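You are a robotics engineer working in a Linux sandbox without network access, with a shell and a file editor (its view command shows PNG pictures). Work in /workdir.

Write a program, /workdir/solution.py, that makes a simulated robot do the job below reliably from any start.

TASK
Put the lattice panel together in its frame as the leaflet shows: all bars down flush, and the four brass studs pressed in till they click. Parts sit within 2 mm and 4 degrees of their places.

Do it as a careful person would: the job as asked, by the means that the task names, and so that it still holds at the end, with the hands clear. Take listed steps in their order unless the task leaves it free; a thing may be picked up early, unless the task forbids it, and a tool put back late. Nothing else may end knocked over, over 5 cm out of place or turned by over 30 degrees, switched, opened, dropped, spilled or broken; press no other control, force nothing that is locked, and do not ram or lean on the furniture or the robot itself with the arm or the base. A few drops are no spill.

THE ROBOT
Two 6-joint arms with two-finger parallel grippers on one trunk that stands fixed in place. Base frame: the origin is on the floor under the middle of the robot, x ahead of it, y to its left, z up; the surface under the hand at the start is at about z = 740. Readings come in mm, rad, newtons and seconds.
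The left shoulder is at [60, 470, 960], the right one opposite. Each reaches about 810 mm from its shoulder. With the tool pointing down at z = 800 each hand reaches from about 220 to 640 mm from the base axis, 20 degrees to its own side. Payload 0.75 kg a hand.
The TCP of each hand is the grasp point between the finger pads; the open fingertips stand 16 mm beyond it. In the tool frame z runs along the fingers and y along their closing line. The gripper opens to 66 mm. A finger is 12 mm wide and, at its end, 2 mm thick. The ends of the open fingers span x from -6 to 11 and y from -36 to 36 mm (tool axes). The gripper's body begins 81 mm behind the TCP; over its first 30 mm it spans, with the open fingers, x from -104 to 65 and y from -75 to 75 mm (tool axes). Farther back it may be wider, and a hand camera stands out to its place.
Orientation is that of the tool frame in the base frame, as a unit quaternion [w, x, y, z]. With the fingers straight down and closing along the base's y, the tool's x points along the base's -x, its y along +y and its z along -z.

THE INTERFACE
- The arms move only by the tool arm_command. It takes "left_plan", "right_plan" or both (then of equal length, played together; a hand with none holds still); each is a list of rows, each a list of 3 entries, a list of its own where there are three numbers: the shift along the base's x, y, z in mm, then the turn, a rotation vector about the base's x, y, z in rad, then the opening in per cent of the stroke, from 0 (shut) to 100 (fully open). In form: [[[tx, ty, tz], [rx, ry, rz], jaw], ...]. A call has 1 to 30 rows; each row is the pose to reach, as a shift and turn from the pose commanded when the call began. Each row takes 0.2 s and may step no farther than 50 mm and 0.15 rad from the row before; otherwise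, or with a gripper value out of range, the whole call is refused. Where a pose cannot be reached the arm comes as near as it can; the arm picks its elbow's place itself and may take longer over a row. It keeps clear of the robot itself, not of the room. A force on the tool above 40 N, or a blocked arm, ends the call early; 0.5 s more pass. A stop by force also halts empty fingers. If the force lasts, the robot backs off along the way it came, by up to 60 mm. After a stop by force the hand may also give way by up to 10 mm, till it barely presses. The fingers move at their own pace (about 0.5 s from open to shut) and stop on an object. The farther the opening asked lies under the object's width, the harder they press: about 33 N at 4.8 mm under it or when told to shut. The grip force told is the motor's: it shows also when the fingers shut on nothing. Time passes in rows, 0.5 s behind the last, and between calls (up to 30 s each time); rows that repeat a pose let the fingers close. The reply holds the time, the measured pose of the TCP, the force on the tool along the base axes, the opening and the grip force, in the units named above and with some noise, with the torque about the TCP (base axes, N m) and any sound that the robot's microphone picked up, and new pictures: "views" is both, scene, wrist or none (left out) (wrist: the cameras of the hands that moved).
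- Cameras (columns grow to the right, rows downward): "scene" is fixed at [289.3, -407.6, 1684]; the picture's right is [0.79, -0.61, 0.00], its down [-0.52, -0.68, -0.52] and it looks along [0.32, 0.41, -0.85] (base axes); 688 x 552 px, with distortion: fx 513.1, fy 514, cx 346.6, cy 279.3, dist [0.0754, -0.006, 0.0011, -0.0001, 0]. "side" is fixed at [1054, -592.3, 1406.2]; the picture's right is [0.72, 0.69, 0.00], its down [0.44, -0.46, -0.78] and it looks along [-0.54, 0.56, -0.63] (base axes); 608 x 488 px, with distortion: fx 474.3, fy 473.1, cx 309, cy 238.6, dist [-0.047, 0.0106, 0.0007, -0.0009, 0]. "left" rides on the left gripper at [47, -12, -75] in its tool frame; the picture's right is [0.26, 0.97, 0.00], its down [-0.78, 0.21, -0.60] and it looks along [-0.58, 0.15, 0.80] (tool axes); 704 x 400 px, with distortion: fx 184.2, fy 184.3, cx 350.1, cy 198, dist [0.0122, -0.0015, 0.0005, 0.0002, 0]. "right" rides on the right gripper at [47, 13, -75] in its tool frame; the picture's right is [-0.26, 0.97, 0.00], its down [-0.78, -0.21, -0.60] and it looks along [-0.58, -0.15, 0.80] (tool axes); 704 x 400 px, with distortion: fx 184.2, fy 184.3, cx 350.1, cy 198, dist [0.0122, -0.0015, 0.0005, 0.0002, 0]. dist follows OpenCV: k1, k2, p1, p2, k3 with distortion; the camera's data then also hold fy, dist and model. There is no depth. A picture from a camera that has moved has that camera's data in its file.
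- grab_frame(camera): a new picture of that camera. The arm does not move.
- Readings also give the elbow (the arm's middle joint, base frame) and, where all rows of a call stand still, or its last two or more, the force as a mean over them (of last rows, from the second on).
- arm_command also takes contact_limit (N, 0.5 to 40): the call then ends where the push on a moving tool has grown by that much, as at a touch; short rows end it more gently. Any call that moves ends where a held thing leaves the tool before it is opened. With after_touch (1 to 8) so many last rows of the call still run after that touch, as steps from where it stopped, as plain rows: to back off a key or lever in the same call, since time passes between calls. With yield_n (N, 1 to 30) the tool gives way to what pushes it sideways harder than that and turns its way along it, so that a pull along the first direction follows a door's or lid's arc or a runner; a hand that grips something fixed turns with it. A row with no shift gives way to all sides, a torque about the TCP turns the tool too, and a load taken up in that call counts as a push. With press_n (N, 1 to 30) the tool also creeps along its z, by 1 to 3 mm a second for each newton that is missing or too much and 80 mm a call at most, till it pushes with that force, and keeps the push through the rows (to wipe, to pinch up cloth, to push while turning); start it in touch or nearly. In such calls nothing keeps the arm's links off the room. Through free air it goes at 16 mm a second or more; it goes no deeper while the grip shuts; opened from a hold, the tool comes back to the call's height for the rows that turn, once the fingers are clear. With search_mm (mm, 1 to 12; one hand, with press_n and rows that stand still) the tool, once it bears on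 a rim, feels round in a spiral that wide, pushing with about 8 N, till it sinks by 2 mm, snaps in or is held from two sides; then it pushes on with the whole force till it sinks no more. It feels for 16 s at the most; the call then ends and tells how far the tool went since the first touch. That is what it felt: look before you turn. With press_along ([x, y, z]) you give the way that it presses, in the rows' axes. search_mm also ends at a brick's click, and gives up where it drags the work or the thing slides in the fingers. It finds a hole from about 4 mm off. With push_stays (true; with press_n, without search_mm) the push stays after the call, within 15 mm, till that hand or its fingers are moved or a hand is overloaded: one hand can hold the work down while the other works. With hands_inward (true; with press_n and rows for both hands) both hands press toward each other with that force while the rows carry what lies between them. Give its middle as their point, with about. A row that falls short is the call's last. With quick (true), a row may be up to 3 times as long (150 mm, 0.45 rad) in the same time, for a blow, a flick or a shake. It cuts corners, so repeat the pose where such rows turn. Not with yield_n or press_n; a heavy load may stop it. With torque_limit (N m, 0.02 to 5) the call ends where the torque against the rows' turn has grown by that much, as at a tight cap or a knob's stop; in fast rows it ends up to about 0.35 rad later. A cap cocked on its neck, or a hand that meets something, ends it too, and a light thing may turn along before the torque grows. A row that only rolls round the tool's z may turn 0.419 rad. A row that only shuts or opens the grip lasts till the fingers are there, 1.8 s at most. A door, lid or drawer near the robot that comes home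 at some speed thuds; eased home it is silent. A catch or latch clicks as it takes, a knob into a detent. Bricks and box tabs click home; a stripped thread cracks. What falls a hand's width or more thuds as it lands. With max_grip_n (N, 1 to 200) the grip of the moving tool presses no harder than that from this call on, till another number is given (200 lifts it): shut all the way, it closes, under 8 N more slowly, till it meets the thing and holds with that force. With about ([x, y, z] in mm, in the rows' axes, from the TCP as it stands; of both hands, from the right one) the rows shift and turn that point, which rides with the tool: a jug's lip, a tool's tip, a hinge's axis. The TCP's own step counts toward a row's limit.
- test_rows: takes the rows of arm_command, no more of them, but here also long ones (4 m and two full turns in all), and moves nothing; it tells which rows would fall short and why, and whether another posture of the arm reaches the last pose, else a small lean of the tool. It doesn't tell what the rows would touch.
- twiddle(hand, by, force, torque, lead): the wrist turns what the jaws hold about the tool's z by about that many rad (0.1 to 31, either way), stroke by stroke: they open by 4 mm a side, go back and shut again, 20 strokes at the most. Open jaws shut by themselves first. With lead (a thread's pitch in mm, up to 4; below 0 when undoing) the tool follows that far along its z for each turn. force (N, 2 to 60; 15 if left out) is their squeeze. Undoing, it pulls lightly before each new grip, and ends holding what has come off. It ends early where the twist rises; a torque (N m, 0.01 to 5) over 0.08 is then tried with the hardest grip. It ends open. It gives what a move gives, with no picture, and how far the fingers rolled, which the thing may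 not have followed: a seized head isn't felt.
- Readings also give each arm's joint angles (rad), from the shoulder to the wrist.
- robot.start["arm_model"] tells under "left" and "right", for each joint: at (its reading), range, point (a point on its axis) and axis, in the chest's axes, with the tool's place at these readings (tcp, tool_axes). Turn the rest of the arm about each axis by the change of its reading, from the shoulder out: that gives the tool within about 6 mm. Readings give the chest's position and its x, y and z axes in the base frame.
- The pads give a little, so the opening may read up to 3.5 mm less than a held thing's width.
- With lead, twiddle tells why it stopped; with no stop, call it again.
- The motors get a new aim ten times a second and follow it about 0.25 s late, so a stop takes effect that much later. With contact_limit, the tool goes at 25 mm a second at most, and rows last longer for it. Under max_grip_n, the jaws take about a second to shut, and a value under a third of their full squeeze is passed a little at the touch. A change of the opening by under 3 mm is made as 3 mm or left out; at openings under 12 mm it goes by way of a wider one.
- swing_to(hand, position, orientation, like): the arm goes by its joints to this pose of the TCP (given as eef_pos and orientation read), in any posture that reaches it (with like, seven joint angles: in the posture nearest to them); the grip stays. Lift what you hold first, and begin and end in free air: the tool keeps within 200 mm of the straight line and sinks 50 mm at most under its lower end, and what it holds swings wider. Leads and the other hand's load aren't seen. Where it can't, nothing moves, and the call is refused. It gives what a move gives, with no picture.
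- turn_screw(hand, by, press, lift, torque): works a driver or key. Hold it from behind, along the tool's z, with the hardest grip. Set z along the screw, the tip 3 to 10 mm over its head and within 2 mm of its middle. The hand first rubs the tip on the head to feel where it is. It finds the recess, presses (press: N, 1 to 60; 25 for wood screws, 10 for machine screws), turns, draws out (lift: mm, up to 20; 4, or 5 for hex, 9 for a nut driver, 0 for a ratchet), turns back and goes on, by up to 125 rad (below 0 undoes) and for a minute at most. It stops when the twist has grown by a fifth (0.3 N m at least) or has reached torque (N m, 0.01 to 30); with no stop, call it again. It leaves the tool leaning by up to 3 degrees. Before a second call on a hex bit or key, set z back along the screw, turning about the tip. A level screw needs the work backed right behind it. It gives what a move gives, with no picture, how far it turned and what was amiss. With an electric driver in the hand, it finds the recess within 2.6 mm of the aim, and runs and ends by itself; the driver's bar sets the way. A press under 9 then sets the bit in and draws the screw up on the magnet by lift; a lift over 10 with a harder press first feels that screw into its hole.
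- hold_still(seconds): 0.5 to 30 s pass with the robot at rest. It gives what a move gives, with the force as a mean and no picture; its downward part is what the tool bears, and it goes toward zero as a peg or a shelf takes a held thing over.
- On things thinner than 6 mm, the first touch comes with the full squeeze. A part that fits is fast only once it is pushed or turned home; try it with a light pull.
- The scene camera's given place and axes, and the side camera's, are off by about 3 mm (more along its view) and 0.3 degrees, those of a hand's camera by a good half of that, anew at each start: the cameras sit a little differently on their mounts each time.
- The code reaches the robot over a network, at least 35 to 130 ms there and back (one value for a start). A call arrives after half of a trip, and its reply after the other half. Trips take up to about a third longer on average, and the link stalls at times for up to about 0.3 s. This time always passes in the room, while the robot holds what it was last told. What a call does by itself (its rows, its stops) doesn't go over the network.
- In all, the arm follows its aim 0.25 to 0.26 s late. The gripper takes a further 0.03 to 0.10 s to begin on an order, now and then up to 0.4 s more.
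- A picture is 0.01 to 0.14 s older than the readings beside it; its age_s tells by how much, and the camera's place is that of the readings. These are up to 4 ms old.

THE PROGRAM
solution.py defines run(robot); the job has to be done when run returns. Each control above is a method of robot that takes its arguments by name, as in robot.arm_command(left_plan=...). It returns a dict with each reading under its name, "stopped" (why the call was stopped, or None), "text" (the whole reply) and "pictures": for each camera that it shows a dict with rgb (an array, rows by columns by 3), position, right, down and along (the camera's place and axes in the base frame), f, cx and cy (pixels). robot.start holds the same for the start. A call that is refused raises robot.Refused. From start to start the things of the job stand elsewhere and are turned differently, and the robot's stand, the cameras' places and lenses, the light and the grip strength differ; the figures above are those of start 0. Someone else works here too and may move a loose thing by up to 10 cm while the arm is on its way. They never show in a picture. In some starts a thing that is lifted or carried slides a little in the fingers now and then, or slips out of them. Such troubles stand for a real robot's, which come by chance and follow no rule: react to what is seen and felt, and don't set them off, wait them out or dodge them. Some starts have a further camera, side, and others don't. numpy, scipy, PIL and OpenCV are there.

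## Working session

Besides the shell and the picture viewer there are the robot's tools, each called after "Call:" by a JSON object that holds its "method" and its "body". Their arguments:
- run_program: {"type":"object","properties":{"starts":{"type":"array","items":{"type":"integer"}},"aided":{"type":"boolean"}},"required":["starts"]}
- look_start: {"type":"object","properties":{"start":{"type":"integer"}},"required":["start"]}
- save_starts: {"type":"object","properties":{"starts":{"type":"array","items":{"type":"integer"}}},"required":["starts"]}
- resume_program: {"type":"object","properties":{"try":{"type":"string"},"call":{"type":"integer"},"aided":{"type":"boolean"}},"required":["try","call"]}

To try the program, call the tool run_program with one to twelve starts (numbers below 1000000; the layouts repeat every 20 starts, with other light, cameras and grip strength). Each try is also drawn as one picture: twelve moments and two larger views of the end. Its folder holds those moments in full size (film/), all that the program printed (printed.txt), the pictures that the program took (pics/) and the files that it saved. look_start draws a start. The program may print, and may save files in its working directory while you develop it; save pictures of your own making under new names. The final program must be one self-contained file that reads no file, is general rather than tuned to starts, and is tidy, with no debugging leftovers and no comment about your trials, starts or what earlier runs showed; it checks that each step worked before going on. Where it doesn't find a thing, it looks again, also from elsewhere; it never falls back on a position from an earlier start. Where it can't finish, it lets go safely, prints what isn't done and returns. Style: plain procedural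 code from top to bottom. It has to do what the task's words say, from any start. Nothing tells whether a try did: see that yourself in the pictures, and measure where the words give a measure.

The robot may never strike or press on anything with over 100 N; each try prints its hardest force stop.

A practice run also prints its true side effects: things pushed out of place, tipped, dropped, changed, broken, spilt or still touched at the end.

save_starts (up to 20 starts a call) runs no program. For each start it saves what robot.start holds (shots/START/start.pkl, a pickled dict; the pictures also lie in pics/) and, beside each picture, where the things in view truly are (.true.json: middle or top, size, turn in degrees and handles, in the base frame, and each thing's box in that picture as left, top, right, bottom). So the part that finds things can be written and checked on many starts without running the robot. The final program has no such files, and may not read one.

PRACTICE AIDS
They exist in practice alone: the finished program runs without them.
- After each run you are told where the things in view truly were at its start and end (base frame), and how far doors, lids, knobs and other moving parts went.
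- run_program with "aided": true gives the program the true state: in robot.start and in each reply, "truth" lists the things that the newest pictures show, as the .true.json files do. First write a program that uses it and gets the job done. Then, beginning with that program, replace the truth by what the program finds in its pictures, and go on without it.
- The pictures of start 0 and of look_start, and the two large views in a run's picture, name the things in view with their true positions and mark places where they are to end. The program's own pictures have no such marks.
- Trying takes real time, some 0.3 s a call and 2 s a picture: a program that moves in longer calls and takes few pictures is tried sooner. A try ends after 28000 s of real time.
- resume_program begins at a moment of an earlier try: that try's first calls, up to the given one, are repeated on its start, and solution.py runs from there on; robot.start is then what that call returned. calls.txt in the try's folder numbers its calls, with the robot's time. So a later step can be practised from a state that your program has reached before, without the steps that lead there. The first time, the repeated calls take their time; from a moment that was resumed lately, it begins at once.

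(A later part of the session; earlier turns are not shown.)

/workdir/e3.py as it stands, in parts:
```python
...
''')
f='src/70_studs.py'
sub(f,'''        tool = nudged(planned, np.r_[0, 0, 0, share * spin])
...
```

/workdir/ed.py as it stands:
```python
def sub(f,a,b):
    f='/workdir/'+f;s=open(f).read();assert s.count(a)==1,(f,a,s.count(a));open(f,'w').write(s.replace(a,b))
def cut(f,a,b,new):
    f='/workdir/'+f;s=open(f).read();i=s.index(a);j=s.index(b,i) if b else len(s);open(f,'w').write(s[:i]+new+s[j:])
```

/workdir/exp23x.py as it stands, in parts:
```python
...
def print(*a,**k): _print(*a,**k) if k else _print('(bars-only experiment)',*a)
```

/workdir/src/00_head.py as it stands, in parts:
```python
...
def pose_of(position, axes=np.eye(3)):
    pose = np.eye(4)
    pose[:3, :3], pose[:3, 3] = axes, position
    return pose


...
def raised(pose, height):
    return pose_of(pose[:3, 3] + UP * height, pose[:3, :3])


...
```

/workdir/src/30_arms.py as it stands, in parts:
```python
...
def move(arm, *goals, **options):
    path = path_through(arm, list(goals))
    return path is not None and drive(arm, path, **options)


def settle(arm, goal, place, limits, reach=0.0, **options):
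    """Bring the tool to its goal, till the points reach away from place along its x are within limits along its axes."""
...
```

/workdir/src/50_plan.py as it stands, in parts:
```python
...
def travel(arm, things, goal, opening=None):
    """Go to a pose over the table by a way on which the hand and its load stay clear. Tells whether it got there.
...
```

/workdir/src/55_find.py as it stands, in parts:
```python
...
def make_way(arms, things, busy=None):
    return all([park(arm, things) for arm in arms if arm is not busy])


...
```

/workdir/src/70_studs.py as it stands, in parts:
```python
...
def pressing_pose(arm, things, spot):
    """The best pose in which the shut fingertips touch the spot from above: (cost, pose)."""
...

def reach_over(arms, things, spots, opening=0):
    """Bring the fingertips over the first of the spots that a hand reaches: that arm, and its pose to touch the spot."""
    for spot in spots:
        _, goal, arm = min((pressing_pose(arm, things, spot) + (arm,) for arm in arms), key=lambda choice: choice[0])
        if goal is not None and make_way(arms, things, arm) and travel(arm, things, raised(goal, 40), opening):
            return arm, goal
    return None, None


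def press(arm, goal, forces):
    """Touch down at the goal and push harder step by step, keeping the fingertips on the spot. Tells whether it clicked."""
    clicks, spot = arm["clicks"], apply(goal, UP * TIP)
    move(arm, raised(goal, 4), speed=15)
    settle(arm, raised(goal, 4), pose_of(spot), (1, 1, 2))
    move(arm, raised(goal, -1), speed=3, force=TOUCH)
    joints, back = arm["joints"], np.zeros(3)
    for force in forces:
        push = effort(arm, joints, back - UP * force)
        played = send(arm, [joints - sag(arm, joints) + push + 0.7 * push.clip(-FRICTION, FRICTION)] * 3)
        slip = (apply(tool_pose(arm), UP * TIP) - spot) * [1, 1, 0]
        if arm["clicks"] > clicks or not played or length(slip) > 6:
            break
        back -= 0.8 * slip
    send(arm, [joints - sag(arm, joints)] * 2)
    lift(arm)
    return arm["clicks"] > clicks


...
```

```bash
cd /workdir; cat exp22.py; cat devtail.py; cat exp26x.py; cat ed.py; cat t22.py; ls runs | tail -30
```

```text
RESUME=None
def wrap(name,pre=None,post=None):
    f=globals()[name]
    def g(*a,**k):
        if pre: pre(*a,**k)
        r=f(*a,**k)
        if post: post(r,*a,**k)
        return r
    globals()[name]=g
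G={}
def angles(T):
    h=np.arctan2(-T[0,1],T[1,1]);z=turn(-UP*h)@T[:3,2];return 'head %.0f lean %.0f roll %.0f'%tuple(np.degrees([h,np.arcsin(z[0]),np.arcsin(T[2,1])]))
def save_state(arms,things,*a):
    n=arms[0]['robot'].n
    A=[{k:v for k,v in a.items() if k not in('robot','reply')} for a in arms]
    _pickle.dump((A,plain(things),n),open('state_%03d.pkl'%n,'wb'))
def pre_take(arm,things,part,hold):
    tr('TAKE call',arm['robot'].n,'t %.0f'%arm['robot'].t,part['kind'],part['pose'][:3,3],arm['hand'],'k=%d L=%.0f w=%.0f'%(round(hold['pads'][0]/42),np.degrees(np.arccos(-hold['pose'][2,2].clip(-1,1))),hold['width']),angles(part['pose']@hold['take']),'strain %.1f'%strain(arm,part['pose']@hold['take'],[t for t in things if t is not part],hold['opening']));FOCUS.update(part=part,place=part['pose'])
wrap('take',pre_take,lambda r,arm,things,part,hold:tr('  took',r,arm['gap']))
def pre_lower(arm,things,part,place,last):
    tr('  TO',place[:2,3],'roll %.0f'%np.degrees(np.arccos(place[2,2].clip(-1,1))),angles(place@part['hold']['pose']),last,'strain %.1f'%strain(arm,raised(place,RELEASE)@inverse(part['grip']),[t for t in things if t is not part],part['hold']['width']+7));FOCUS.update(part=part,place=place)
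wrap('lower_into',pre_lower,lambda r,arm,*a:tr('  lowered',r,'call',arm['robot'].n) if r else tr('  LOWER FAILED call',arm['robot'].n,arm['gap']))
def names(things): return ' '.join('%s(%.0f,%.0f,%.0f%s)'%(t['kind'][:2],*t['pose'][:2,3],np.degrees(yaw_of(t['pose'])),'' if t['pose'][2,2]>.9999 and (t['pose'][2,3]<753 or t['kind'] in('stud','holder')) else ' Z%.0f PITCH %.0f ROLL %.0f m%.2f'%(t['pose'][2,3],np.degrees(np.arcsin(t['pose'][2,0])),np.degrees(np.arctan2(t['pose'][2,1],t['pose'][2,2])),t.get('match',0))) for t in things)
def pre_survey(arms,things): G['arms']=arms;FOCUS.clear();save_state(arms,things);G['before']=list(things);G['n']=arms[0]['robot'].n
def post_survey(r,arms,things):
    new=[t for t in things if not any(t is u for u in G['before'])];old=[t for t in G['before'] if not any(t is u for u in things)];miss=[missing(things,k) for k in COUNTS]
    tr('SURVEY call' if new or old or any(miss) else '  survey',G['n'],'-',arms[0]['robot'].n,'missing',miss,'gone',names(old),'new',names(new))
wrap('survey',pre_survey,post_survey)
wrap('look_round',lambda arms,things:tr('LOOK ROUND',arms[0]['robot'].n),lambda r,arms,things:tr('  missing',[missing(things,k) for k in COUNTS]))
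def post_stud(s,camera,things,spot,*a):
    tr('FOUND STUD',s['pose'][:3,3],'tilt %.0f yaw %.0f m %.2f/%d'%(np.degrees(np.arccos(s['pose'][2,2].clip(-1,1))),np.degrees(yaw_of(s['pose'])),s['match'],s['seen'])) if s else tr('NO STUD at',spot)
wrap('stud_near',None,post_stud)
_align=align
def align(camera,things,bar):
    p=bar['pose'];r=_align(camera,things,bar);e=cross_edges(camera,things,bar,bar['pose']);d=(inverse(p)@bar['pose'])[0,3]
    tr('  ALIGN' if abs(d)>.1 or not r else '  align',r,'shift %.0f cross %.0f/%d'%(d,*e));return r
wrap('set_aside',lambda *a:tr('SET ASIDE'))
def pre_finish(arms,things,part,slot): save_state(arms,things);FOCUS.update(part=part,place=slot);tr('  finish call',arms[0]['robot'].n,slot[:2,3])
for f in ('finish_bar','finish_stud'): wrap(f,pre_finish,lambda r,*a:tr('  home' if r else '  NOT HOME'))
wrap('inspect',None,lambda r,*a:tr('  heights',r))
wrap('press',lambda arm,goal,f:tr('  PRESS',arm['hand'],apply(goal,UP*TIP)))
wrap('forget',lambda things,part:tr('  FORGET',names([part])))
wrap('travel',None,lambda r,*a,**k:None if r else tr('  TRAVEL FAILED'))
wrap('dip',lambda arm,bar,slot,sway:tr('  DIP AGAIN',sway) if abs(sway)>.02 else None)
GAPS=[]
wrap('take_reading',None,lambda r,arm,reply:GAPS.append((getattr(arm['robot'],'n',0),arm['hand'],arm['gap'],reply.get('t'))))
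_run=run
def run(robot):
    robot=Rec(robot)
    try:
        if not RESUME: return _run(robot)
        arms,things,robot.n=_pickle.load(open('/workdir/runs/%s/state_%03d.pkl'%RESUME,'rb'));G['arms']=arms
        for a in arms: a['robot']=robot;a.setdefault('clicks',0)
        for kind,slot in steps_of(things):
            if not any(t['state']=='home' and length(t['pose'][:3,3]-slot[:3,3])<5 for t in things) and not fill(arms,things,kind,slot): tr('GAVE UP');break
        make_way(arms,things)
    finally: save_all();_pickle.dump(GAPS,open('gaps.pkl','wb'));tr('END call',robot.n,'t %.0f'%robot.t,'cpu %.0f'%_time.process_time())
import pickle as _pickle, time as _time
np.set_printoptions(linewidth=220,suppress=True,precision=1)
def tr(*a):
    with open('trace.txt','a') as f: print(*a,file=f)
class Rec:
    def __init__(s,robot): s.r=robot;s.start=robot.start;s.Refused=robot.Refused;s.n=0;s.t=0;s.pics=0
    def __getattr__(s,n):
        def f(**k):
            r=getattr(s.r,n)(**k);s.n+=1;s.pics+=len(r.get('pictures') or {});s.t=r.get('t',s.t)
            if r.get('stopped'): tr('   STOPPED call',s.n,r['stopped'])
            new={k for k in set(r)-set(s.start)-{'text','stopped','taken','pictures','truth','left_mean force','right_mean force'} if 'allow a turn' not in k and not k.startswith('stop')}
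            if new: tr('   KEYS call',s.n,{k:r[k] for k in new})
            import re
            m=re.search(r'[^\n]*(sound|click|thud)[^\n]*',r.get('text',''))
            if m: tr('   SOUND call',s.n,m.group(0)[:200])
            return r
        return f
def truth_things(L):
    out=[]
    for t in L:
        k={'long teak bar':'long','short ash bar':'short','brass stud':'stud','lattice frame':'frame'}.get(t['name'])
        if k:
            c=list(t['centre']); 
            if k=='stud': c[2]+=0
            out.append(dict(kind=k,pose=flat_pose(*c,np.radians(t['yaw'])),tilt=t.get('tilt')))
    return out
def overlay(camera,things,sc=1,gap=3.0):
    im=np.clip(camera['image']*140,0,255)[:,:,::-1].astype(np.uint8).copy()
    im[camera['hidden'],0]=np.minimum(im[camera['hidden'],0],215)+40
    im=cv2.resize(im,None,fx=sc,fy=sc,interpolation=cv2.INTER_CUBIC)
    e=edge_points(camera,things,gap)
    if len(e['owner']):
        px=edge_pixels(camera,things,e)[0]; s,x=edge_profiles(camera,e,px,2)
        ok=((s>.3)&(np.abs(x)<1)).any(1)
        for p,o in zip(px,ok):
            cv2.circle(im,tuple((((p+.5)*sc-.5)*8).round().astype(int).tolist()),6,(0,255,0) if o else (255,0,255),-1,cv2.LINE_AA,3)
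    return im
def rel(A,B):
    d=inverse(B)@A;return 'p %s r %s'%(d[:3,3].round(1),(turn_vector(d[:3,:3])*1000).round(0))
def plain(things): return [{k:v for k,v in t.items() if k!='arm'} for t in things]
FOCUS={}
_look=look
def look(arm,things,*a,**k):
    b=tool_pose(arm);before=_pickle.dumps(dict(arm={k:v for k,v in arm.items() if k not in('robot','reply')},things=plain(things)))
    c=_look(arm,things,*a,**k);d=difference(tool_pose(arm),b);n=arm['robot'].n
    s='  look %d %s m%.2f/%d shift %.1f %.0f'%(n,arm['hand'][0],c['match'],c['seen'],length(d[:3]),length(d[3:])*1000)
    for t in things:
        if t['state']=='held': s+=' held'

    if FOCUS:
        t=FOCUS['part'];P=FOCUS['place'];h=HALF_LENGTH[t['kind']];e=apply(inverse(P)@t['pose'],[[-h,0,0],[h,0,0]])
        s+=' | m%.2f/%d x %.1f y %s z %s'%(t['match'],t['seen'],e[:,0].mean(),e[:,1],e[:,2])
    tr(s,'F',arm['force'])
    _pickle.dump(dict(pic=arm['robot'].pics-1,before=before,pose=c['pose'],things=plain(things),gap=arm['gap'],tool=tool_pose(arm),hand=arm['hand']),open('look_%03d.pkl'%n,'wb'))
    return c
_settle=settle
def settle(arm,goal,place,limits,reach=0.0,**k):
    n=arm['robot'].n;r=_settle(arm,goal,place,limits,reach,**k);ends=apply(place,[[reach,0,0],[-reach,0,0]])
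    miss=(apply(tool_pose(arm)@inverse(goal),ends)-ends)@place[:3,:3]
    tr('  settle',arm['robot'].n-n,r,miss.ravel());return r
def start_things(robot):
    th=truth_things(robot.start['truth'])
    th=[dict(kind='frame',pose=flat_pose(572,40,752,-np.pi/2))]+[t for t in th if t['kind']!='frame']
    for t in th: t['state']='fixed' if t['kind']=='frame' else 'loose'
    return th
def truth_now(robot):
    return truth_things(robot.grab_frame(camera='scene').get('truth',[])+robot.grab_frame(camera='side').get('truth',[]))
def truth_of(robot,part,cam='scene'):
    L=[t for t in truth_things(robot.grab_frame(camera=cam).get('truth',[])) if t['kind']==part['kind']]
    if not L: return None
    t=min(L,key=lambda t:length(t['pose'][:3,3]-part['pose'][:3,3]));tr('  TRUTH',t['pose'][:3,3],'yaw %.0f'%np.degrees(yaw_of(t['pose'])),'tilt',t['tilt']);return t
def desc(h):
    T=h['take'];z=T[:3,2]
    return '%s k=%d lean=%.0f head=%.0f'%('tooth' if h['across'][0] else 'side',round(h['pads'][0]/42),np.degrees(np.arccos(-h['pose'][2,2])),np.degrees(np.arctan2(-h['pose'][1,0],-h['pose'][0,0])))+(' roll=%.0f'%np.degrees(np.arcsin(T[2,1])) if abs(T[2,1])>.01 else '')
DRV=[]
_drive=drive
def drive(arm,path,*a,**k):
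    before=arm['joints'].copy();r=_drive(arm,path,*a,**k)
    DRV.append(dict(h=arm['hand'],before=before,path=np.array(path),after=arm['joints'].copy(),lag=arm['lag'].copy(),ok=r,aim=arm['aim'].copy(),n=arm['robot'].n));return r
def save_all(): _pickle.dump(DRV,open('drv.pkl','wb'))
def tool(p,yaw,lean,roll=0):
    d=np.radians
    return pose_of(p,turn([0,0,d(yaw)])@turn([d(roll),0,0])@turn([0,-d(lean),0])@np.diag([-1.,1,-1]))

_refit=refit
def refit(camera,things,thing,guesses,spread,*a,**k):
    r=_refit(camera,things,thing,guesses,spread,*a,**k)
    if 'pose' not in thing or thing.get('state')=='held': return r
    s='  refit m%.2f/%d'%(r['match'],r['seen'])
    if FOCUS:
        P=FOCUS['place'];h=HALF_LENGTH[r['kind']];e=apply(inverse(P)@r['pose'],[[-h,0,0],[h,0,0]]);s+=' x %.1f y %s z %s'%(e[:,0].mean(),e[:,1],e[:,2])
    tr(s);return r
_move=move
def move(arm,*g,**k):
    r=_move(arm,*g,**k)
    if FOCUS and FOCUS['part']['state']=='held' and 'force' in k:
        t=FOCUS['part'];P=FOCUS['place'];h=HALF_LENGTH[t['kind']];e=apply(inverse(P)@tool_pose(arm)@t['grip'],[[-h,0,0],[h,0,0]]);tr('  moved',r,'x %.1f y %s z %s'%(e[:,0].mean(),e[:,1],e[:,2]))
    elif not r: tr('  MOVE FAILED')
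    return r
_send=send
def send(arm,aims,*a,**k):
    r=_send(arm,aims,*a,**k)
    if PRESS:
        d=difference(tool_pose(arm)@pose_of(UP*TIP),PRESS[0]@pose_of(UP*TIP));tr('    tip',d[:3],'rot',(d[3:]*1e3).round(0),'F',arm['force'])
    return r
PRESS=[]
_press=press
def press(arm,goal,forces):
    PRESS.append(goal);r=_press(arm,goal,forces);PRESS.clear();return r

_check=check_grip
def check_grip(arm,things,part):
    g0=squared(part['grip'],part['hold']);_check(arm,things,part);g=part['grip'];H=part['hold']
    pv=lambda a,b:turn_vector(a[:3,:3]@b[:3,:3].T)[1];d=apply(g,H['pads'])-apply(g0,H['pads'])
    P=FOCUS['place'];h=HALF_LENGTH[part['kind']];e=apply(inverse(P)@part['pose'],[[-h,0,0],[h,0,0]])
    tr('  grip turn %.3f (all %.3f) slide %s x %.1f y %s z %s'%(pv(g,g0),pv(g,inverse(H['pose'])),d,e[:,0].mean(),e[:,1],e[:,2]))
import os
START=int(os.getcwd().split('start')[-1]);DICE=np.random.default_rng(START);ARMED=[];DROPS=[]
P_DROP={'long':.5,'short':.4,'stud':0};MOST=5;ONLY_BARS=True
def tell(robot):
    L=robot.grab_frame(camera='scene').get('truth',[])
    _pickle.dump((L,robot.pics-1),open('truth_%03d.pkl'%robot.n,'wb'))
    for t in L:
        if 'bar' in t['name'] and (t.get('tilt') or abs(t['centre'][2]-752)>1) or 'stud' in t['name'] and t.get('tilt'): tr('  TRUTH',t['name'],t['centre'],'yaw',t['yaw'],'tilt',t['tilt'],t['foot_top_z'])
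_carry=carry
def carry(arm,things,part,place):
    key=(part['kind'],sum(t['state']=='home' for t in things))
    if key not in DROPS and len(DROPS)<MOST and DICE.random()<P_DROP[part['kind']]: ARMED.append(min(1,DICE.uniform(.15,1.1)));DROPS.append(key)
    r=_carry(arm,things,part,place);ARMED.clear();return r
_drive2=drive
def drive(arm,path,speed=36.0,**k):
    if ARMED and speed==36:
        share=ARMED.pop();way=sum((rows_between(arm,a,b,36) for a,b in zip([arm['joints']]+path,path)),[]);i=max(1,int(share*len(way)))
        _drive2(arm,way[:i]);p=tool_pose(arm)@FOCUS['part']['grip']
        send(arm,[j-sag(arm,j) for j in (way[i:i+2] or way[-1:])],arm['gap']+9);grip(arm,0);tr('DROPPED share %.2f at'%share,p[:3,3],'yaw %.0f'%np.degrees(yaw_of(p)));G['tell']=4;return False
    return _drive2(arm,path,speed,**k)
_survey=survey
def survey(arms,things):
    if G.get('tell'): make_way(arms,things);tell(arms[0]['robot']);G['tell']-=1
    _survey(arms,things)
if ONLY_BARS:
    _steps=steps_of
    def steps_of(things): return _steps(things)[:10]
def sub(f,a,b):
    f='/workdir/'+f;s=open(f).read();assert s.count(a)==1,(f,a,s.count(a));open(f,'w').write(s.replace(a,b))
def cut(f,a,b,new):
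    f='/workdir/'+f;s=open(f).read();i=s.index(a);j=s.index(b,i) if b else len(s);open(f,'w').write(s[:i]+new+s[j:])
exec(open('dev.py').read())
LF=np.array([[float(v) for v in l.split('[')[1].split(']')[0].split()] for l in '''0 [-40.9 172.    7.4 428.8 269.9 150.8]
1 [-21.9 169.8  -0.2 429.4 262.5 154.2]
2 [-52.  172.   -5.2 424.7 277.4 144.4]
3 [-42.4 170.3 -11.1 425.8 258.4 155.6]
4 [ 5 170  -0.4 424.  270.2 150.5]
5 [-91.2 174.8  -6.8 423.4 267.7 147.6]
6 [-32.3 164.2   1.2 424.7 253.6 159.5]
7 [-29.  159.5  -1.8 426.  263.1 153.7]
8 [-19.6 182.8   3.4 421.1 280.2 131.6]
9 [-45.9 173.7   5.9 422.5 274.7 142.7]
10 [-19.4 185.6   2.  425.1 273.2 143.8]
11 [ -3.  171.1   1.8 422.2 266.2 155.7]
12 [-46.  172.5   3.  423.2 274.9 144.3]
13 [-38.6 175.4  11.9 425.  269.1 146. ]
14 [-19.9 173.5 -13.7 424.3 277.4 137.7]
15 [-81.1 179.7   7.5 424.  274.  145. ]
16 [-51.2 183.    7.  425.3 273.7 142.7]
17 [-24.3 184.4  -8.3 435.8 261.2 153.4]
18 [-17.1 186.1   3.1 425.5 263.8 151. ]
19 [-22.  176.5  -2.4 422.1 274.9 140.4]'''.split('\n')])
F=flat_pose(572,40,740,-np.pi/2)
def leaf(P):
    x,y,a,w,h,d=LF[st];Q=apply(inverse(F@flat_pose(x,y,0,a/200)),P);n=np.array([0,-h,d])/np.hypot(h,d)
    return np.hypot((np.abs(Q[:,0])-w/2).clip(0),(Q@n).clip(0)).min()
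LOG=[]
def drive(arm,path,speed=36,opening=None,force=None):
    load=[apply(t['grip'],outline_points(t['kind'])) for t in th if t['state']=='held'];P=np.vstack([hand_points(STROKE)]+load)
    way=np.vstack([np.linspace(a,b,20) for a,b in zip([arm['joints']]+path,path)])
    LOG.append((min(leaf(apply(tool_pose(arm,j),P)) for j in way),sum(len(rows_between(arm,a,b,speed)) for a,b in zip([arm['joints']]+path,path))));arm['joints']=path[-1];return True
def go(what,arm,goal):
    LOG.clear();ok=travel(arm,th,goal);global out
    c=min([l[0] for l in LOG]+[999]);ROWS.append(sum(l[1] for l in LOG))
    if not ok or c<25 or len(LOG)>1 and what=='carry': out+=' [%s %s%s %.0f n%d]'%(what,arm['hand'][0],'' if ok else ' FAILED',c,len(LOG))
for st in map(int,sys.argv[2:]):
    s=pickle.load(open(f'shots/{st}/start.pkl','rb'));ROWS=[]
    class R: start=s
    arms=[arm_of(R,h) for h in HANDS]
    th=all_truth(st);th=[t for t in th if t['kind']=='frame']+[t for t in th if t['kind']!='frame']+[dict(kind='holder',pose=flat_pose(587,-380,758,0))]
    for t in th:t['state']='loose'
    out='start %d'%st
    assert make_way(arms,th)
    for arm in arms:
        for v in viewpoints(arm,th): go('view',arm,v)
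        assert park(arm,th)
    for kind,slot in steps_of(th)[:10]+steps_of(th)[16:]:
        for _ in range(4):
            plans=[plan_carry(arms,th,p,slot)+(p,) for p in th if p['kind']==kind and p['state']=='loose']
            if not plans: break
            cost,arm,hold,place,last,bar=min(plans,key=lambda p:p[0])
            if arm is None: out+=' NO PLAN';break
            go('take',arm,raised(bar['pose']@hold['take'],HOVER));bar.update(state='held',grip=inverse(hold['pose']))
            arm['joints']=solve(arm,raised(bar['pose']@hold['take'],HOVER))
            go('carry',arm,raised(place,HOVER)@hold['pose']);bar.update(state='loose',pose=place)
            if last and kind!='stud':
                heading=-np.sign(arm['points'][1][1])*np.radians(50);go('inspect',arm,hand_pose(slot[:3,3]+turn(UP*heading)@[-80,0,105],heading,np.radians(35)))
            if last and kind=='stud':
                LOG.clear();a,g=reach_over(arms,th,[apply(slot,UP*16)])
                if a is None: out+=' NO PRESS'
            if not make_way(arms,th): out+=' NO PARK'
            if last:bar['state']='home';break
    print(out,'rows',sum(ROWS),flush=True)
027_start123
027_start124
027_start125
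027_start126
027_start127
028_start104
028_start107
028_start111
028_start119
028_start120
028_start122
029_start0
030_start104
030_start107
030_start111
030_start119
030_start120
030_start124
031_start128
031_start129
031_start130
031_start131
031_start132
031_start133
031_start134
031_start135
031_start136
031_start137
031_start138
031_start139
```

```bash
cd /workdir; cp -r src bak/src_031; python3 - <<'E'
from ed import *
cut('src/70_studs.py','def reach_over(','def press(','''def reach_over(arms, things, spots, opening=0):
    """Bring the fingertips over the first spot that a hand reaches with ease: that arm, and its pose to touch it."""
    choices = []
    for (rank, spot), arm in product(enumerate(spots), arms):
        cost, goal = pressing_pose(arm, things, spot)
        if goal is not None:
            choices.append((cost + 5 * rank, arm, goal))
    for _, arm, goal in sorted(choices, key=lambda choice: choice[0]):
        if make_way(arms, things, arm) and travel(arm, things, raised(goal, 40), opening):
            return arm, goal
    return None, None


''')
sub('src/70_studs.py','''    move(arm, raised(goal, 4), speed=15)
    settle(arm, raised(goal, 4), pose_of(spot), (1, 1, 2))
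''','''    if not move(arm, raised(goal, 4), speed=15):
        return False
    settle(arm, raised(goal, 4), pose_of(spot), (1, 1, 2))
''')
E
which black yapf autopep8 pycodestyle flake8; python3 -c "import pyflakes; print('pyflakes')"; awk 'length>120' src/*.py | wc -l; cat src/[0-8]*.py | awk '{print length}' | sort -n | tail -3; grep -h "DROP\|took False\|LOWER" runs/031_*/trace.txt
```

```text
75
150
151
154
  took False 0.0
  took False 0.0
  took False 24.9
  took False 0.0
  took False 33.8
  LOWER FAILED call 596 0.0
  took False 0.0
  took False 0.0
  LOWER FAILED call 172 0.0which: no black in (/usr/local/sbin:/usr/local/bin:/usr/sbin:/usr/bin:/sbin:/bin)
which: no yapf in (/usr/local/sbin:/usr/local/bin:/usr/sbin:/usr/bin:/sbin:/bin)
which: no autopep8 in (/usr/local/sbin:/usr/local/bin:/usr/sbin:/usr/bin:/sbin:/bin)
which: no pycodestyle in (/usr/local/sbin:/usr/local/bin:/usr/sbin:/usr/bin:/sbin:/bin)
which: no flake8 in (/usr/local/sbin:/usr/local/bin:/usr/sbin:/usr/bin:/sbin:/bin)
Traceback (most recent call last):
  File "<string>", line 1, in <module>
    import pyflakes; print('pyflakes')
    ^^^^^^^^^^^^^^^
ModuleNotFoundError: No module named 'pyflakes'
```

```bash
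cd /workdir; cat tv.sh; cat t19b.py; cat dev.py; python3 - <<'E'
import pickle,glob,numpy as np
for d in sorted(glob.glob('runs/02[67]_*')+glob.glob('runs/031_*')):
    try: L=open(d+'/trace.txt').read().split('\n')
    except: continue
    n=[l for l in L if 'took False' in l or 'LOWER FAILED' in l]
    print(d,len(n),[l.strip()[:32] for l in n][:8],L[-2])
E
```

```text
#!/bin/sh
grep -E "^[A-Z]|took|ALIGN|TO |lowered|LOWER|home|HOME|FAILED|AGAIN|STOPPED|KEYS|heights|PRESS|FORGET|SOUND|TRUTH|missing \[" /workdir/runs/$1/trace.txt | cut -c1-${2:-200}
exec(open('/workdir/dev.py').read())
def cam(f):
    j=json.load(open(f+'.json'));j['rgb']=cv2.imread(f+'.png')[:,:,::-1];return camera_of(j),j
out=[]
for d in sorted(glob.glob('runs/%s*/pics'%sys.argv[1])):
    S=sorted(glob.glob(d+'/*scene.png'),key=lambda x:int(x.split('/')[-1].split('_')[0]))
    a,b=[cv2.GaussianBlur(cv2.imread(f,0).astype(np.float32),(0,0),.8) for f in (S[2],S[-1])];c,_=cam(S[2][:-4])
    P=project(c,apply(inverse(c['pose']),np.array([[750,-110,790],[750,190,790],[800,190,960],[800,-110,960.]]))).astype(np.int32);m=np.zeros(a.shape,np.uint8);cv2.fillConvexPoly(m,P,1)
    out.append('%s %.3f'%(d.split('/')[1][-3:],np.corrcoef(a[m>0],b[m>0])[0,1]))
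print('leaflet corr',*out,sep=' | ')
import glob,pickle,json,sys,time
for _f in sorted(glob.glob('/workdir/src/[0-8]*.py')): exec(compile(open(_f).read(),_f,'exec'))
np.set_printoptions(linewidth=200,suppress=True,precision=2)
def truth_things(L):
    out=[]
    for t in L:
        k={'long teak bar':'long','short ash bar':'short','brass stud':'stud','lattice frame':'frame'}.get(t['name'])
        if k:
            c=list(t['centre']); 
            if k=='stud': pass
            out.append(dict(kind=k,pose=flat_pose(*c,np.radians(t['yaw']))))
    return out
def overlay(camera,things,sc=2,gap=3.0):
    im=np.clip(camera['image']*140,0,255)[:,:,::-1].astype(np.uint8).copy()
    im[camera['hidden']]//=2; im[camera['hidden'],0]+=40
    im=cv2.resize(im,None,fx=sc,fy=sc,interpolation=cv2.INTER_CUBIC)
    e=edge_points(camera,things,gap)
    if len(e['owner']):
        px=edge_pixels(camera,things,e)[0]; s,x=edge_profiles(camera,e,px,2)
        ok=((s>.3)&(np.abs(x)<1)).any(1)
        for p,o in zip(px,ok):
            cv2.circle(im,tuple((((p+.5)*sc-.5)*8).round().astype(int).tolist()),6,(0,255,0) if o else (255,0,255),-1,cv2.LINE_AA,3)
    return im
def all_truth(s):
    th={}
    for f in glob.glob(f'/workdir/shots/{s}/pics/*.true.json'):
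        for t in json.load(open(f))['things']: th[(t['name'],tuple(t['centre']))]=t
    th[('lattice frame',(572.,40.,752.))]=dict(name='lattice frame',centre=[572,40,752],yaw=-90)
    return truth_things([th[k] for k in sorted(th)])
def plots(panels,path,cols=2,W=800,H=300):
    C=[(200,0,0),(0,0,220),(0,150,0),(0,0,0),(200,0,200),(0,160,200)];ims=[]
    for title,series in panels:
        im=np.full((H,W,3),255,np.uint8)
        series=[(np.arange(len(s)),np.asarray(s)) if not isinstance(s,tuple) else (np.asarray(s[0]),np.asarray(s[1])) for s in series]
        X=np.concatenate([s[0] for s in series]);Y=np.concatenate([s[1] for s in series])
        fx=lambda x:50+(x-X.min())/(np.ptp(X)+1e-9)*(W-60); fy=lambda y:H-20-(y-Y.min())/(np.ptp(Y)+1e-9)*(H-40)
        for y in np.linspace(Y.min(),Y.max(),5): cv2.line(im,(50,int(fy(y))),(W,int(fy(y))),(220,)*3);cv2.putText(im,'%.1f'%y,(0,int(fy(y))),0,.4,(0,0,0))
        for x in np.linspace(X.min(),X.max(),5): cv2.putText(im,'%.1f'%x,(int(fx(x))-25,H-4),0,.4,(0,0,0))
        for (x,y),c in zip(series,C*5):
            P=np.c_[fx(x),fy(y)].round().astype(np.int32);cv2.polylines(im,[P],False,c,1,cv2.LINE_AA)
            for p in P:cv2.circle(im,tuple(p.tolist()),2,c,-1)
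        cv2.putText(im,title,(60,14),0,.5,(0,0,0));ims.append(im)
    while len(ims)%cols:ims.append(ims[0]*0)
    cv2.imwrite(path,np.vstack([np.hstack(ims[i:i+cols]) for i in range(0,len(ims),cols)]))
runs/026_start104 5 ['took False 25.1 DOUBTED', 'LOWER FAILED call 464 19.5', 'LOWER FAILED call 496 19.5', 'LOWER FAILED call 531 19.2', 'LOWER FAILED call 571 19.2'] END call 744 t 1235 cpu 113
runs/026_start105 3 ['took False 25.3 DOUBTED', 'took False 25.1 DOUBTED', 'LOWER FAILED call 575 19.0'] END call 648 t 1088 cpu 87
runs/026_start106 1 ['took False 24.1 DOUBTED'] END call 641 t 1100 cpu 93
runs/026_start107 1 ['took False 25.3 DOUBTED'] END call 666 t 1186 cpu 153
runs/026_start108 0 [] END call 595 t 1053 cpu 79
runs/026_start109 0 [] END call 581 t 980 cpu 74
runs/026_start110 0 [] END call 557 t 976 cpu 75
runs/026_start111 1 ['took False 30.0'] END call 640 t 1080 cpu 85
runs/026_start112 1 ['took False 25.1 DOUBTED'] END call 565 t 972 cpu 80
runs/026_start113 0 [] END call 563 t 970 cpu 75
runs/026_start114 1 ['LOWER FAILED call 551 19.2'] END call 639 t 1058 cpu 79
runs/026_start115 4 ['LOWER FAILED call 58 0.0', 'took False 25.0', 'took False 0.0', 'LOWER FAILED call 297 13.3'] END call 633 t 1096 cpu 87
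runs/027_start116 2 ['took False 25.1 DOUBTED', 'took False 24.1 DOUBTED'] END call 586 t 1062 cpu 119
runs/027_start117 1 ['took False 24.9'] END call 692 t 1188 cpu 125
runs/027_start118 0 [] END call 564 t 1009 cpu 110
runs/027_start119 0 [] END call 234 t 617 cpu 193
runs/027_start120 9 ['LOWER FAILED call 137 26.4', 'LOWER FAILED call 184 26.4', 'LOWER FAILED call 232 26.4', 'LOWER FAILED call 286 26.4', 'LOWER FAILED call 336 26.4', 'LOWER FAILED call 385 26.4', 'LOWER FAILED call 436 13.0', 'LOWER FAILED call 495 13.2'] END call 523 t 1070 cpu 147
runs/027_start121 0 [] END call 541 t 968 cpu 109
runs/027_start122 3 ['took False 0.0', 'took False 25.0', 'took False 25.2 DOUBTED'] END call 593 t 1031 cpu 118
runs/027_start123 2 ['took False 25.2 DOUBTED', 'LOWER FAILED call 150 0.0'] END call 315 t 758 cpu 213
runs/027_start124 1 ['took False 25.1 DOUBTED'] END call 570 t 992 cpu 112
runs/027_start125 1 ['took False 25.1 DOUBTED'] END call 568 t 992 cpu 110
runs/027_start126 2 ['took False 25.0', 'took False 24.2 DOUBTED'] END call 574 t 1043 cpu 135
runs/027_start127 1 ['took False 25.1'] END call 564 t 999 cpu 127
runs/031_start128 0 [] END call 580 t 1056 cpu 144
runs/031_start129 0 [] END call 566 t 1037 cpu 141
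runs/031_start130 0 [] END call 544 t 998 cpu 137
runs/031_start131 0 [] END call 568 t 1045 cpu 143
runs/031_start132 2 ['took False 0.0', 'took False 0.0'] END call 675 t 1229 cpu 161
runs/031_start133 0 [] END call 606 t 1074 cpu 137
runs/031_start134 0 [] END call 555 t 997 cpu 144
runs/031_start135 0 [] END call 622 t 1148 cpu 147
runs/031_start136 1 ['took False 24.9'] END call 600 t 1057 cpu 141
runs/031_start137 0 [] END call 585 t 1031 cpu 135
runs/031_start138 3 ['took False 0.0', 'took False 33.8', 'LOWER FAILED call 596 0.0'] END call 636 t 1177 cpu 176
runs/031_start139 3 ['took False 0.0', 'took False 0.0', 'LOWER FAILED call 172 0.0'] END call 597 t 1097 cpu 167
```

```bash
cd /workdir; cp -r src bak/src_032a; for f in src/[0-8]*.py; do awk -v f=$(basename $f) 'length>120{print f":"NR": "$0}' $f; done
```

```text
10_shapes.py:56:                     edges += [np.r_[a + (b - a) * (s + 0.5) / count, (b - a) / length(b - a), n, m, length(b - a) / count]
10_shapes.py:81:     return shape_of([tooth(0.3 - INNER[0], INNER[0] - 0.3, ys, 0, -h)] + teeth(SHORT_PLACES, INNER[0] + TENON, ys, 0, h), "teak")
20_vision.py:108:         found.append(np.c_[np.full(len(keep), index), shape["points"][keep], points[keep], along[:, ::-1] * [-1, 1] / size[:, None]][ok])
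20_vision.py:179:                 jacobian[mine, first[index + 1]:first[index + 2]] = np.c_[pull[mine], np.cross(arms[mine], pull[mine])] @ bases[index + 1]
20_vision.py:209:         change = sample(soft, pixels + 1.3 * blur * edges["across"]) - sample(soft, pixels - 1.3 * blur * edges["across"])
30_arms.py:12: ERROR_SIZES = np.r_[0.02, 0.012, 0.015, 0.05, 0.015, 0.05, 10.0, 10.0, 4.0, np.repeat([0.006, 2.0, 0.004, 0.5, 0.0025], 3)]
30_arms.py:23:            "good looks": 0, "clicks": 0, "opening": STROKE, "lag": np.zeros(6), "errors": np.zeros(24), "doubt": np.diag(ERROR_SIZES ** 2)}
30_arms.py:78:     joints[3:] = np.arctan2(rest[1, 2], rest[0, 2]), np.arccos(rest[2, 2].clip(-1, 1)), np.arctan2(rest[2, 1], -rest[2, 0])
30_arms.py:81:     joints += np.linalg.solve(jacobian.T @ jacobian + 1e-4 * np.eye(6), jacobian.T @ difference(pose, reached)) - arm["errors"][:6]
30_arms.py:106:     arm["joints"] = joints + np.linalg.solve(jacobian.T @ jacobian + 1e6 * np.eye(6), jacobian.T @ (weights * difference(arm["read"], pose)))
30_arms.py:117:         take_reading(arm, arm["robot"].swing_to(hand=arm["hand"], position=pose[:3, 3].tolist(), orientation=[w, x, y, z], like=like.tolist()))
30_arms.py:174:         path.append(solve(arm, pose_of(wrists[0] + (wrists[1] - wrists[0]) * share + axes[:, 2] * arm["forearm"], axes)))
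30_arms.py:196:     """Bring the tool to its goal, till the points reach away from place along its x are within limits along its axes."""
40_look.py:16:     sizes = {"loose": (3, 3, 3, 0, 0.02, 0.015) if perched(thing) else (3, 3, 0, 0, 0, 0.015), "home": (0.4, 0.4, 0, 0, 0, 0.002)}
40_look.py:30:     effect = np.hstack([at_camera @ jacobian_of(arm, arm["joints"] + errors[:6])[1], carried(expected[:3, 3] - arm["points"][1]),
40_look.py:86:     """Of the points on the ends and notches of a bar at this pose: how many the picture bears out, and how many are in view."""
40_look.py:100:     """Shift a bar along itself if its ends and notches then suit the picture clearly better. Tells whether they suit it."""
50_plan.py:36:     return np.vstack([finger, finger * [1, -1, 1], block((-110, -20, 70), (-78, 0, 78), (-78,)), block((65,), (-25, 25), (-63,))])
50_plan.py:55:         local = local[np.all((local > shape["low"].min(0) - least) & (local < shape["high"].max(0) + least), axis=1), None]
50_plan.py:57:             least = min(least, np.linalg.norm(np.maximum(shape["low"] - local, local - shape["high"]).clip(0), axis=2).min())
50_plan.py:79:         holds.append({"take": take, "pose": pose, "opening": opening, "width": WIDTH, "across": Y, "pads": X * PITCH * k,
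50_plan.py:80:                       "cost": costs[2 + round(k * ahead)] + ((lean - 0.3) / 0.3) ** 2 + (roll / 0.25) ** 2 + 2 * bool(roll)})
50_plan.py:88:         pose = hand_pose(X * PITCH * k + Y * np.sin(heading) * (1 + 7 * np.cos(lean)) + UP * (1.5 + 7 * np.sin(lean)), heading, lean)
50_plan.py:97:     for heading, lean in product(np.radians(range(0, 360, 15)), np.radians([*range(-170, -40, 10), *range(-40, 60, 5), *range(60, 181, 10)])):
50_plan.py:101:         holds.append({"take": pose, "pose": pose, "opening": 2 * HEAD_RADIUS + 9, "width": 2 * HEAD_RADIUS, "across": pose[:3, 1],
50_plan.py:109:     for k, heading, lean, depth in product(range(-2, 3), (np.pi / 2, -np.pi / 2), np.radians(range(-170, 181, 10)), (3, -3)):
50_plan.py:124:         tip = [PITCH * k + np.cos(heading) * (2.4 + 7 * np.sin(lean)), (sides.min() + sides.max()) / 2, TABLE_Z + height + 7 * np.sin(lean)]
50_plan.py:126:         holds.append({"take": pose, "pose": pose, "opening": np.ptp(sides) + 10, "width": np.ptp(sides), "across": rest[1, :3],
50_plan.py:127:                       "pads": X * PITCH * k, "cost": (4 if HALF_LENGTH[kind] else 12) + 0.6 * k * k + ((lean - 0.3) / 0.3) ** 2})
50_plan.py:131: HOLDS = {"long": side_holds([0], 21, (1, 0.3, 0, 1.3, 3)) + tooth_holds(), "short": side_holds([0], 17, (0, 3, 3, 4, 5)), "stud": head_holds()}
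50_plan.py:132: ROUGH_HOLDS = {kind: side_holds([-35, -25, -15, 0, 15, 25, 35], 21, (1, 0.3, 0, 1.3, 3)) * (kind != "stud") for kind in HOLDS}
50_plan.py:133: FALLEN_HOLDS = {kind: turning_holds(out) + fetching_holds(kind, 90, 3) + fetching_holds(kind, 180, 11) for kind, out in (("long", UP), ("short", -UP))}
50_plan.py:137: TUMBLES = {"long": {10: 20, 20: 22, 90: 50, 105: 53, 135: 55, 180: 80}, "stud": {STUD_TILT: 20, 90: 35, 105: 45, 180: 80}}
50_plan.py:150:     return np.inf if room < 0.5 else (max(0, stretch - 567) / 7) ** 2 + max(0, 5 - room) + 6 * max(0, 0.6 - joints[4]) + 0.1 * joints[5] ** 2
50_plan.py:169:     return [(cost, nudged(place, np.r_[0, 0, 0, UP * yaw])) for yaw in np.radians(range(0, 360, 15 if kind == "stud" else 180))]
50_plan.py:183:     ground, others = raised(things[0]["pose"], -things[0]["pose"][2, 3]), [thing for thing in things if thing is not part]
50_plan.py:184:     places = [ground @ pose_of([x, -INNER[1] - RAIL - gap, 0]) @ resting(part["kind"], roll) for gap in (55, 90, 125, 160) for x in (0, 50, -50, 100)]
50_plan.py:185:     return [place for place in places if clearance(apply(place, outline_points(part["kind"])), others) > 22][:10 if roll else 4]
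50_plan.py:191:     holes = [hole for hole in slots_of(things[0]["pose"], "stud") if clearance(apply(hole, [UP * HEAD_HEIGHT / 2]), others) > 5]
50_plan.py:211:         onward = [way for roll, cost in TUMBLES[kind].items() for rank, place in enumerate(table_places(things, part, roll))
50_plan.py:224:     """How far points lie too low over the parts, too near the robot's stand, and too far behind the frame, where the leaflet leans."""
50_plan.py:231:     """The tool shifted straight toward the robot till these points of it lie in front of the leaflet; None if they do."""
50_plan.py:251:     for rise, back in sorted(product((0, 25, 55, 90, 150), (0, 40, -40, 80, 130, 200)), key=lambda detour: detour[0] + 0.4 * abs(detour[1])):
50_plan.py:256:                 way = np.vstack([np.linspace(a, b, 3 + int(12 * np.abs(b - a).max())) for a, b in zip([arm["joints"]] + path, path)])
55_find.py:77:             things += [holder] + [{"kind": "stud", "state": "loose", "pose": holder["pose"] @ pose_of(X * x)} for x in HOLDER_PLACES]
55_find.py:91:     """The pose of a bar that the camera sees as this level one, if it lies on the things and has tipped as far as it can."""
55_find.py:93:     ends, shares, slopes = axis_points({"kind": kind, "pose": pose}, -4)[[0, -1]], np.linspace(-1, 1, 100), np.arange(-40, 41)
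55_find.py:114:                 if roll == rise == 0 and length(difference(place, slot)[:2]) < 12 and abs(place[:3, 0] @ slot[:3, 1]) < 0.06:
55_find.py:115:                     guesses += [slanted(slot, HALF_LENGTH[kind], heights) for heights in product((0, HEIGHT / 2), repeat=2)]
55_find.py:118:         if missing(things, kind) and bar["match"] > 0.55 and bar["seen"] > 25 and not any(same_bar(camera, bar, other) for other in alike):
55_find.py:155:         rays = cv2.convertPointsToHomogeneous(cv2.undistortPoints(outline.astype(float), lens, np.array(camera["dist"])))[:, 0]
55_find.py:161:         if ray[2] < 0 and 7 < narrow and wide < 45 and np.all((spot > AREA[0, 0]) & (spot < AREA[-1, -1])) and not known:
55_find.py:168:     rests = [flat_pose(0, 0, 0, yaw) @ resting("stud", roll) for roll in (STUD_TILT, 90) for yaw in np.radians(range(0, 360, 20))]
55_find.py:173:             guesses += [pose_of(np.r_[spot[:2] - 3 * rest[:2, 2], rise]) @ rest for rest in rests + [resting("stud", 180)]]
55_find.py:183:     both = np.array([cast(eye, rays, [stud] + things)[1] == 0, sample(brass_of(camera), pixels[None])[0]]) * in_view(camera, pixels)
55_find.py:193:     holes = slots_of(things[0]["pose"], "stud") + [thing["pose"] @ pose_of(X * x) for thing in things if thing["kind"] == "holder" for x in HOLDER_PLACES]
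55_find.py:194:     guesses = [(0.12, raised(hole, PROUD / 2), spread_in(np.eye(3), (1, 1, 2, 0, 0, 0))) for hole in holes if off_ray(camera, ray, hole) < 8]
55_find.py:195:     guesses += [(0.03, pose, LYING_STUD) for pose in believed] + [(0, pose, LYING_STUD) for pose in stud_guesses(camera, things, ray)]
55_find.py:206:     views = ((-120, 110, 130, -30, 10), (-60, 100, 75, -90, 25), (-60, 220, 75, -10, 25), (-150, 330, 170, 0, 10), (-300, 130, 170, -20, 0))
55_find.py:207:     return [hand_pose(np.add(middle, [x, side * y, z]), side * np.radians(heading), np.radians(lean)) for x, y, z, heading, lean in views]
55_find.py:241:     for link, radius in ((places[[1, 2]], 65), (places[[2, 4]], 55), (np.array([places[4], apply(tool, -80 * UP)]), 50)):
60_bars.py:34:     """Bring the hand over the part, and again if that is not where it was believed to be. Tells whether the hand is ready."""
60_bars.py:38:         if not (travel(arm, things, raised(believed @ hold["take"], HOVER), hold["opening"]) and sight(arm, things, part)):
60_bars.py:55:     if settle(arm, above, place, (3, 1.2, 3)) and move(arm, goal, speed=15) and settle(arm, goal, place, (1.2, 1.0, 1.2)):
60_bars.py:119:     done = move(arm, raised(place, -1) @ in_hand, speed=6, force=TOUCH) and holding(arm, part) and let_go(arm, part, place)
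60_bars.py:188:     """Look from the side at a bar that lies in or on its slot: the heights of its ends; None if no hand sees it there."""
60_bars.py:195:             found = refit(look(arm, things), things, bar, guesses, spread_in(slot[:3, :3], (0.5, 0.3, 2, 0, 0.015, 0.002)))
70_studs.py:15:         if (1 - share) * length(spin) < 0.2 and strain(arm, raised(tool, RELEASE), others, stud["hold"]["width"] + 7) < np.inf:
70_studs.py:69:     """Touch down at the goal and push harder step by step, keeping the fingertips on the spot. Tells whether it clicked."""
80_main.py:11:     frame, studs = things[0]["pose"], [thing["pose"][:3, 3] for thing in things if thing["kind"] == "stud"] or [np.zeros(3)]
80_main.py:14:     return [(kind, slot) for kind, slots in (("long", slots_of(frame, "long")), ("short", shorts + shorts[::-1]), ("stud", holes)) for slot in slots]
80_main.py:42:         drop = next(d for d in range(1000) if points[:, 2].min() - d < TABLE_Z or clearance(points - UP * d, others) < 1)
80_main.py:49:     """Take a loose part one carry nearer to the slot. One that lies in the way, on the frame or on others, goes first."""
80_main.py:51:     in_the_way = [part for part in parts if perched(part) or kind != "stud" and clearance(axis_points(part), things[:1]) < HEIGHT]
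80_main.py:68:         if part["kind"] == kind and length(offset[:2, 3]) < 5 and offset[2, 2] > 0.95 and (kind == "stud" or abs(offset[0, 0]) > 0.99):
```

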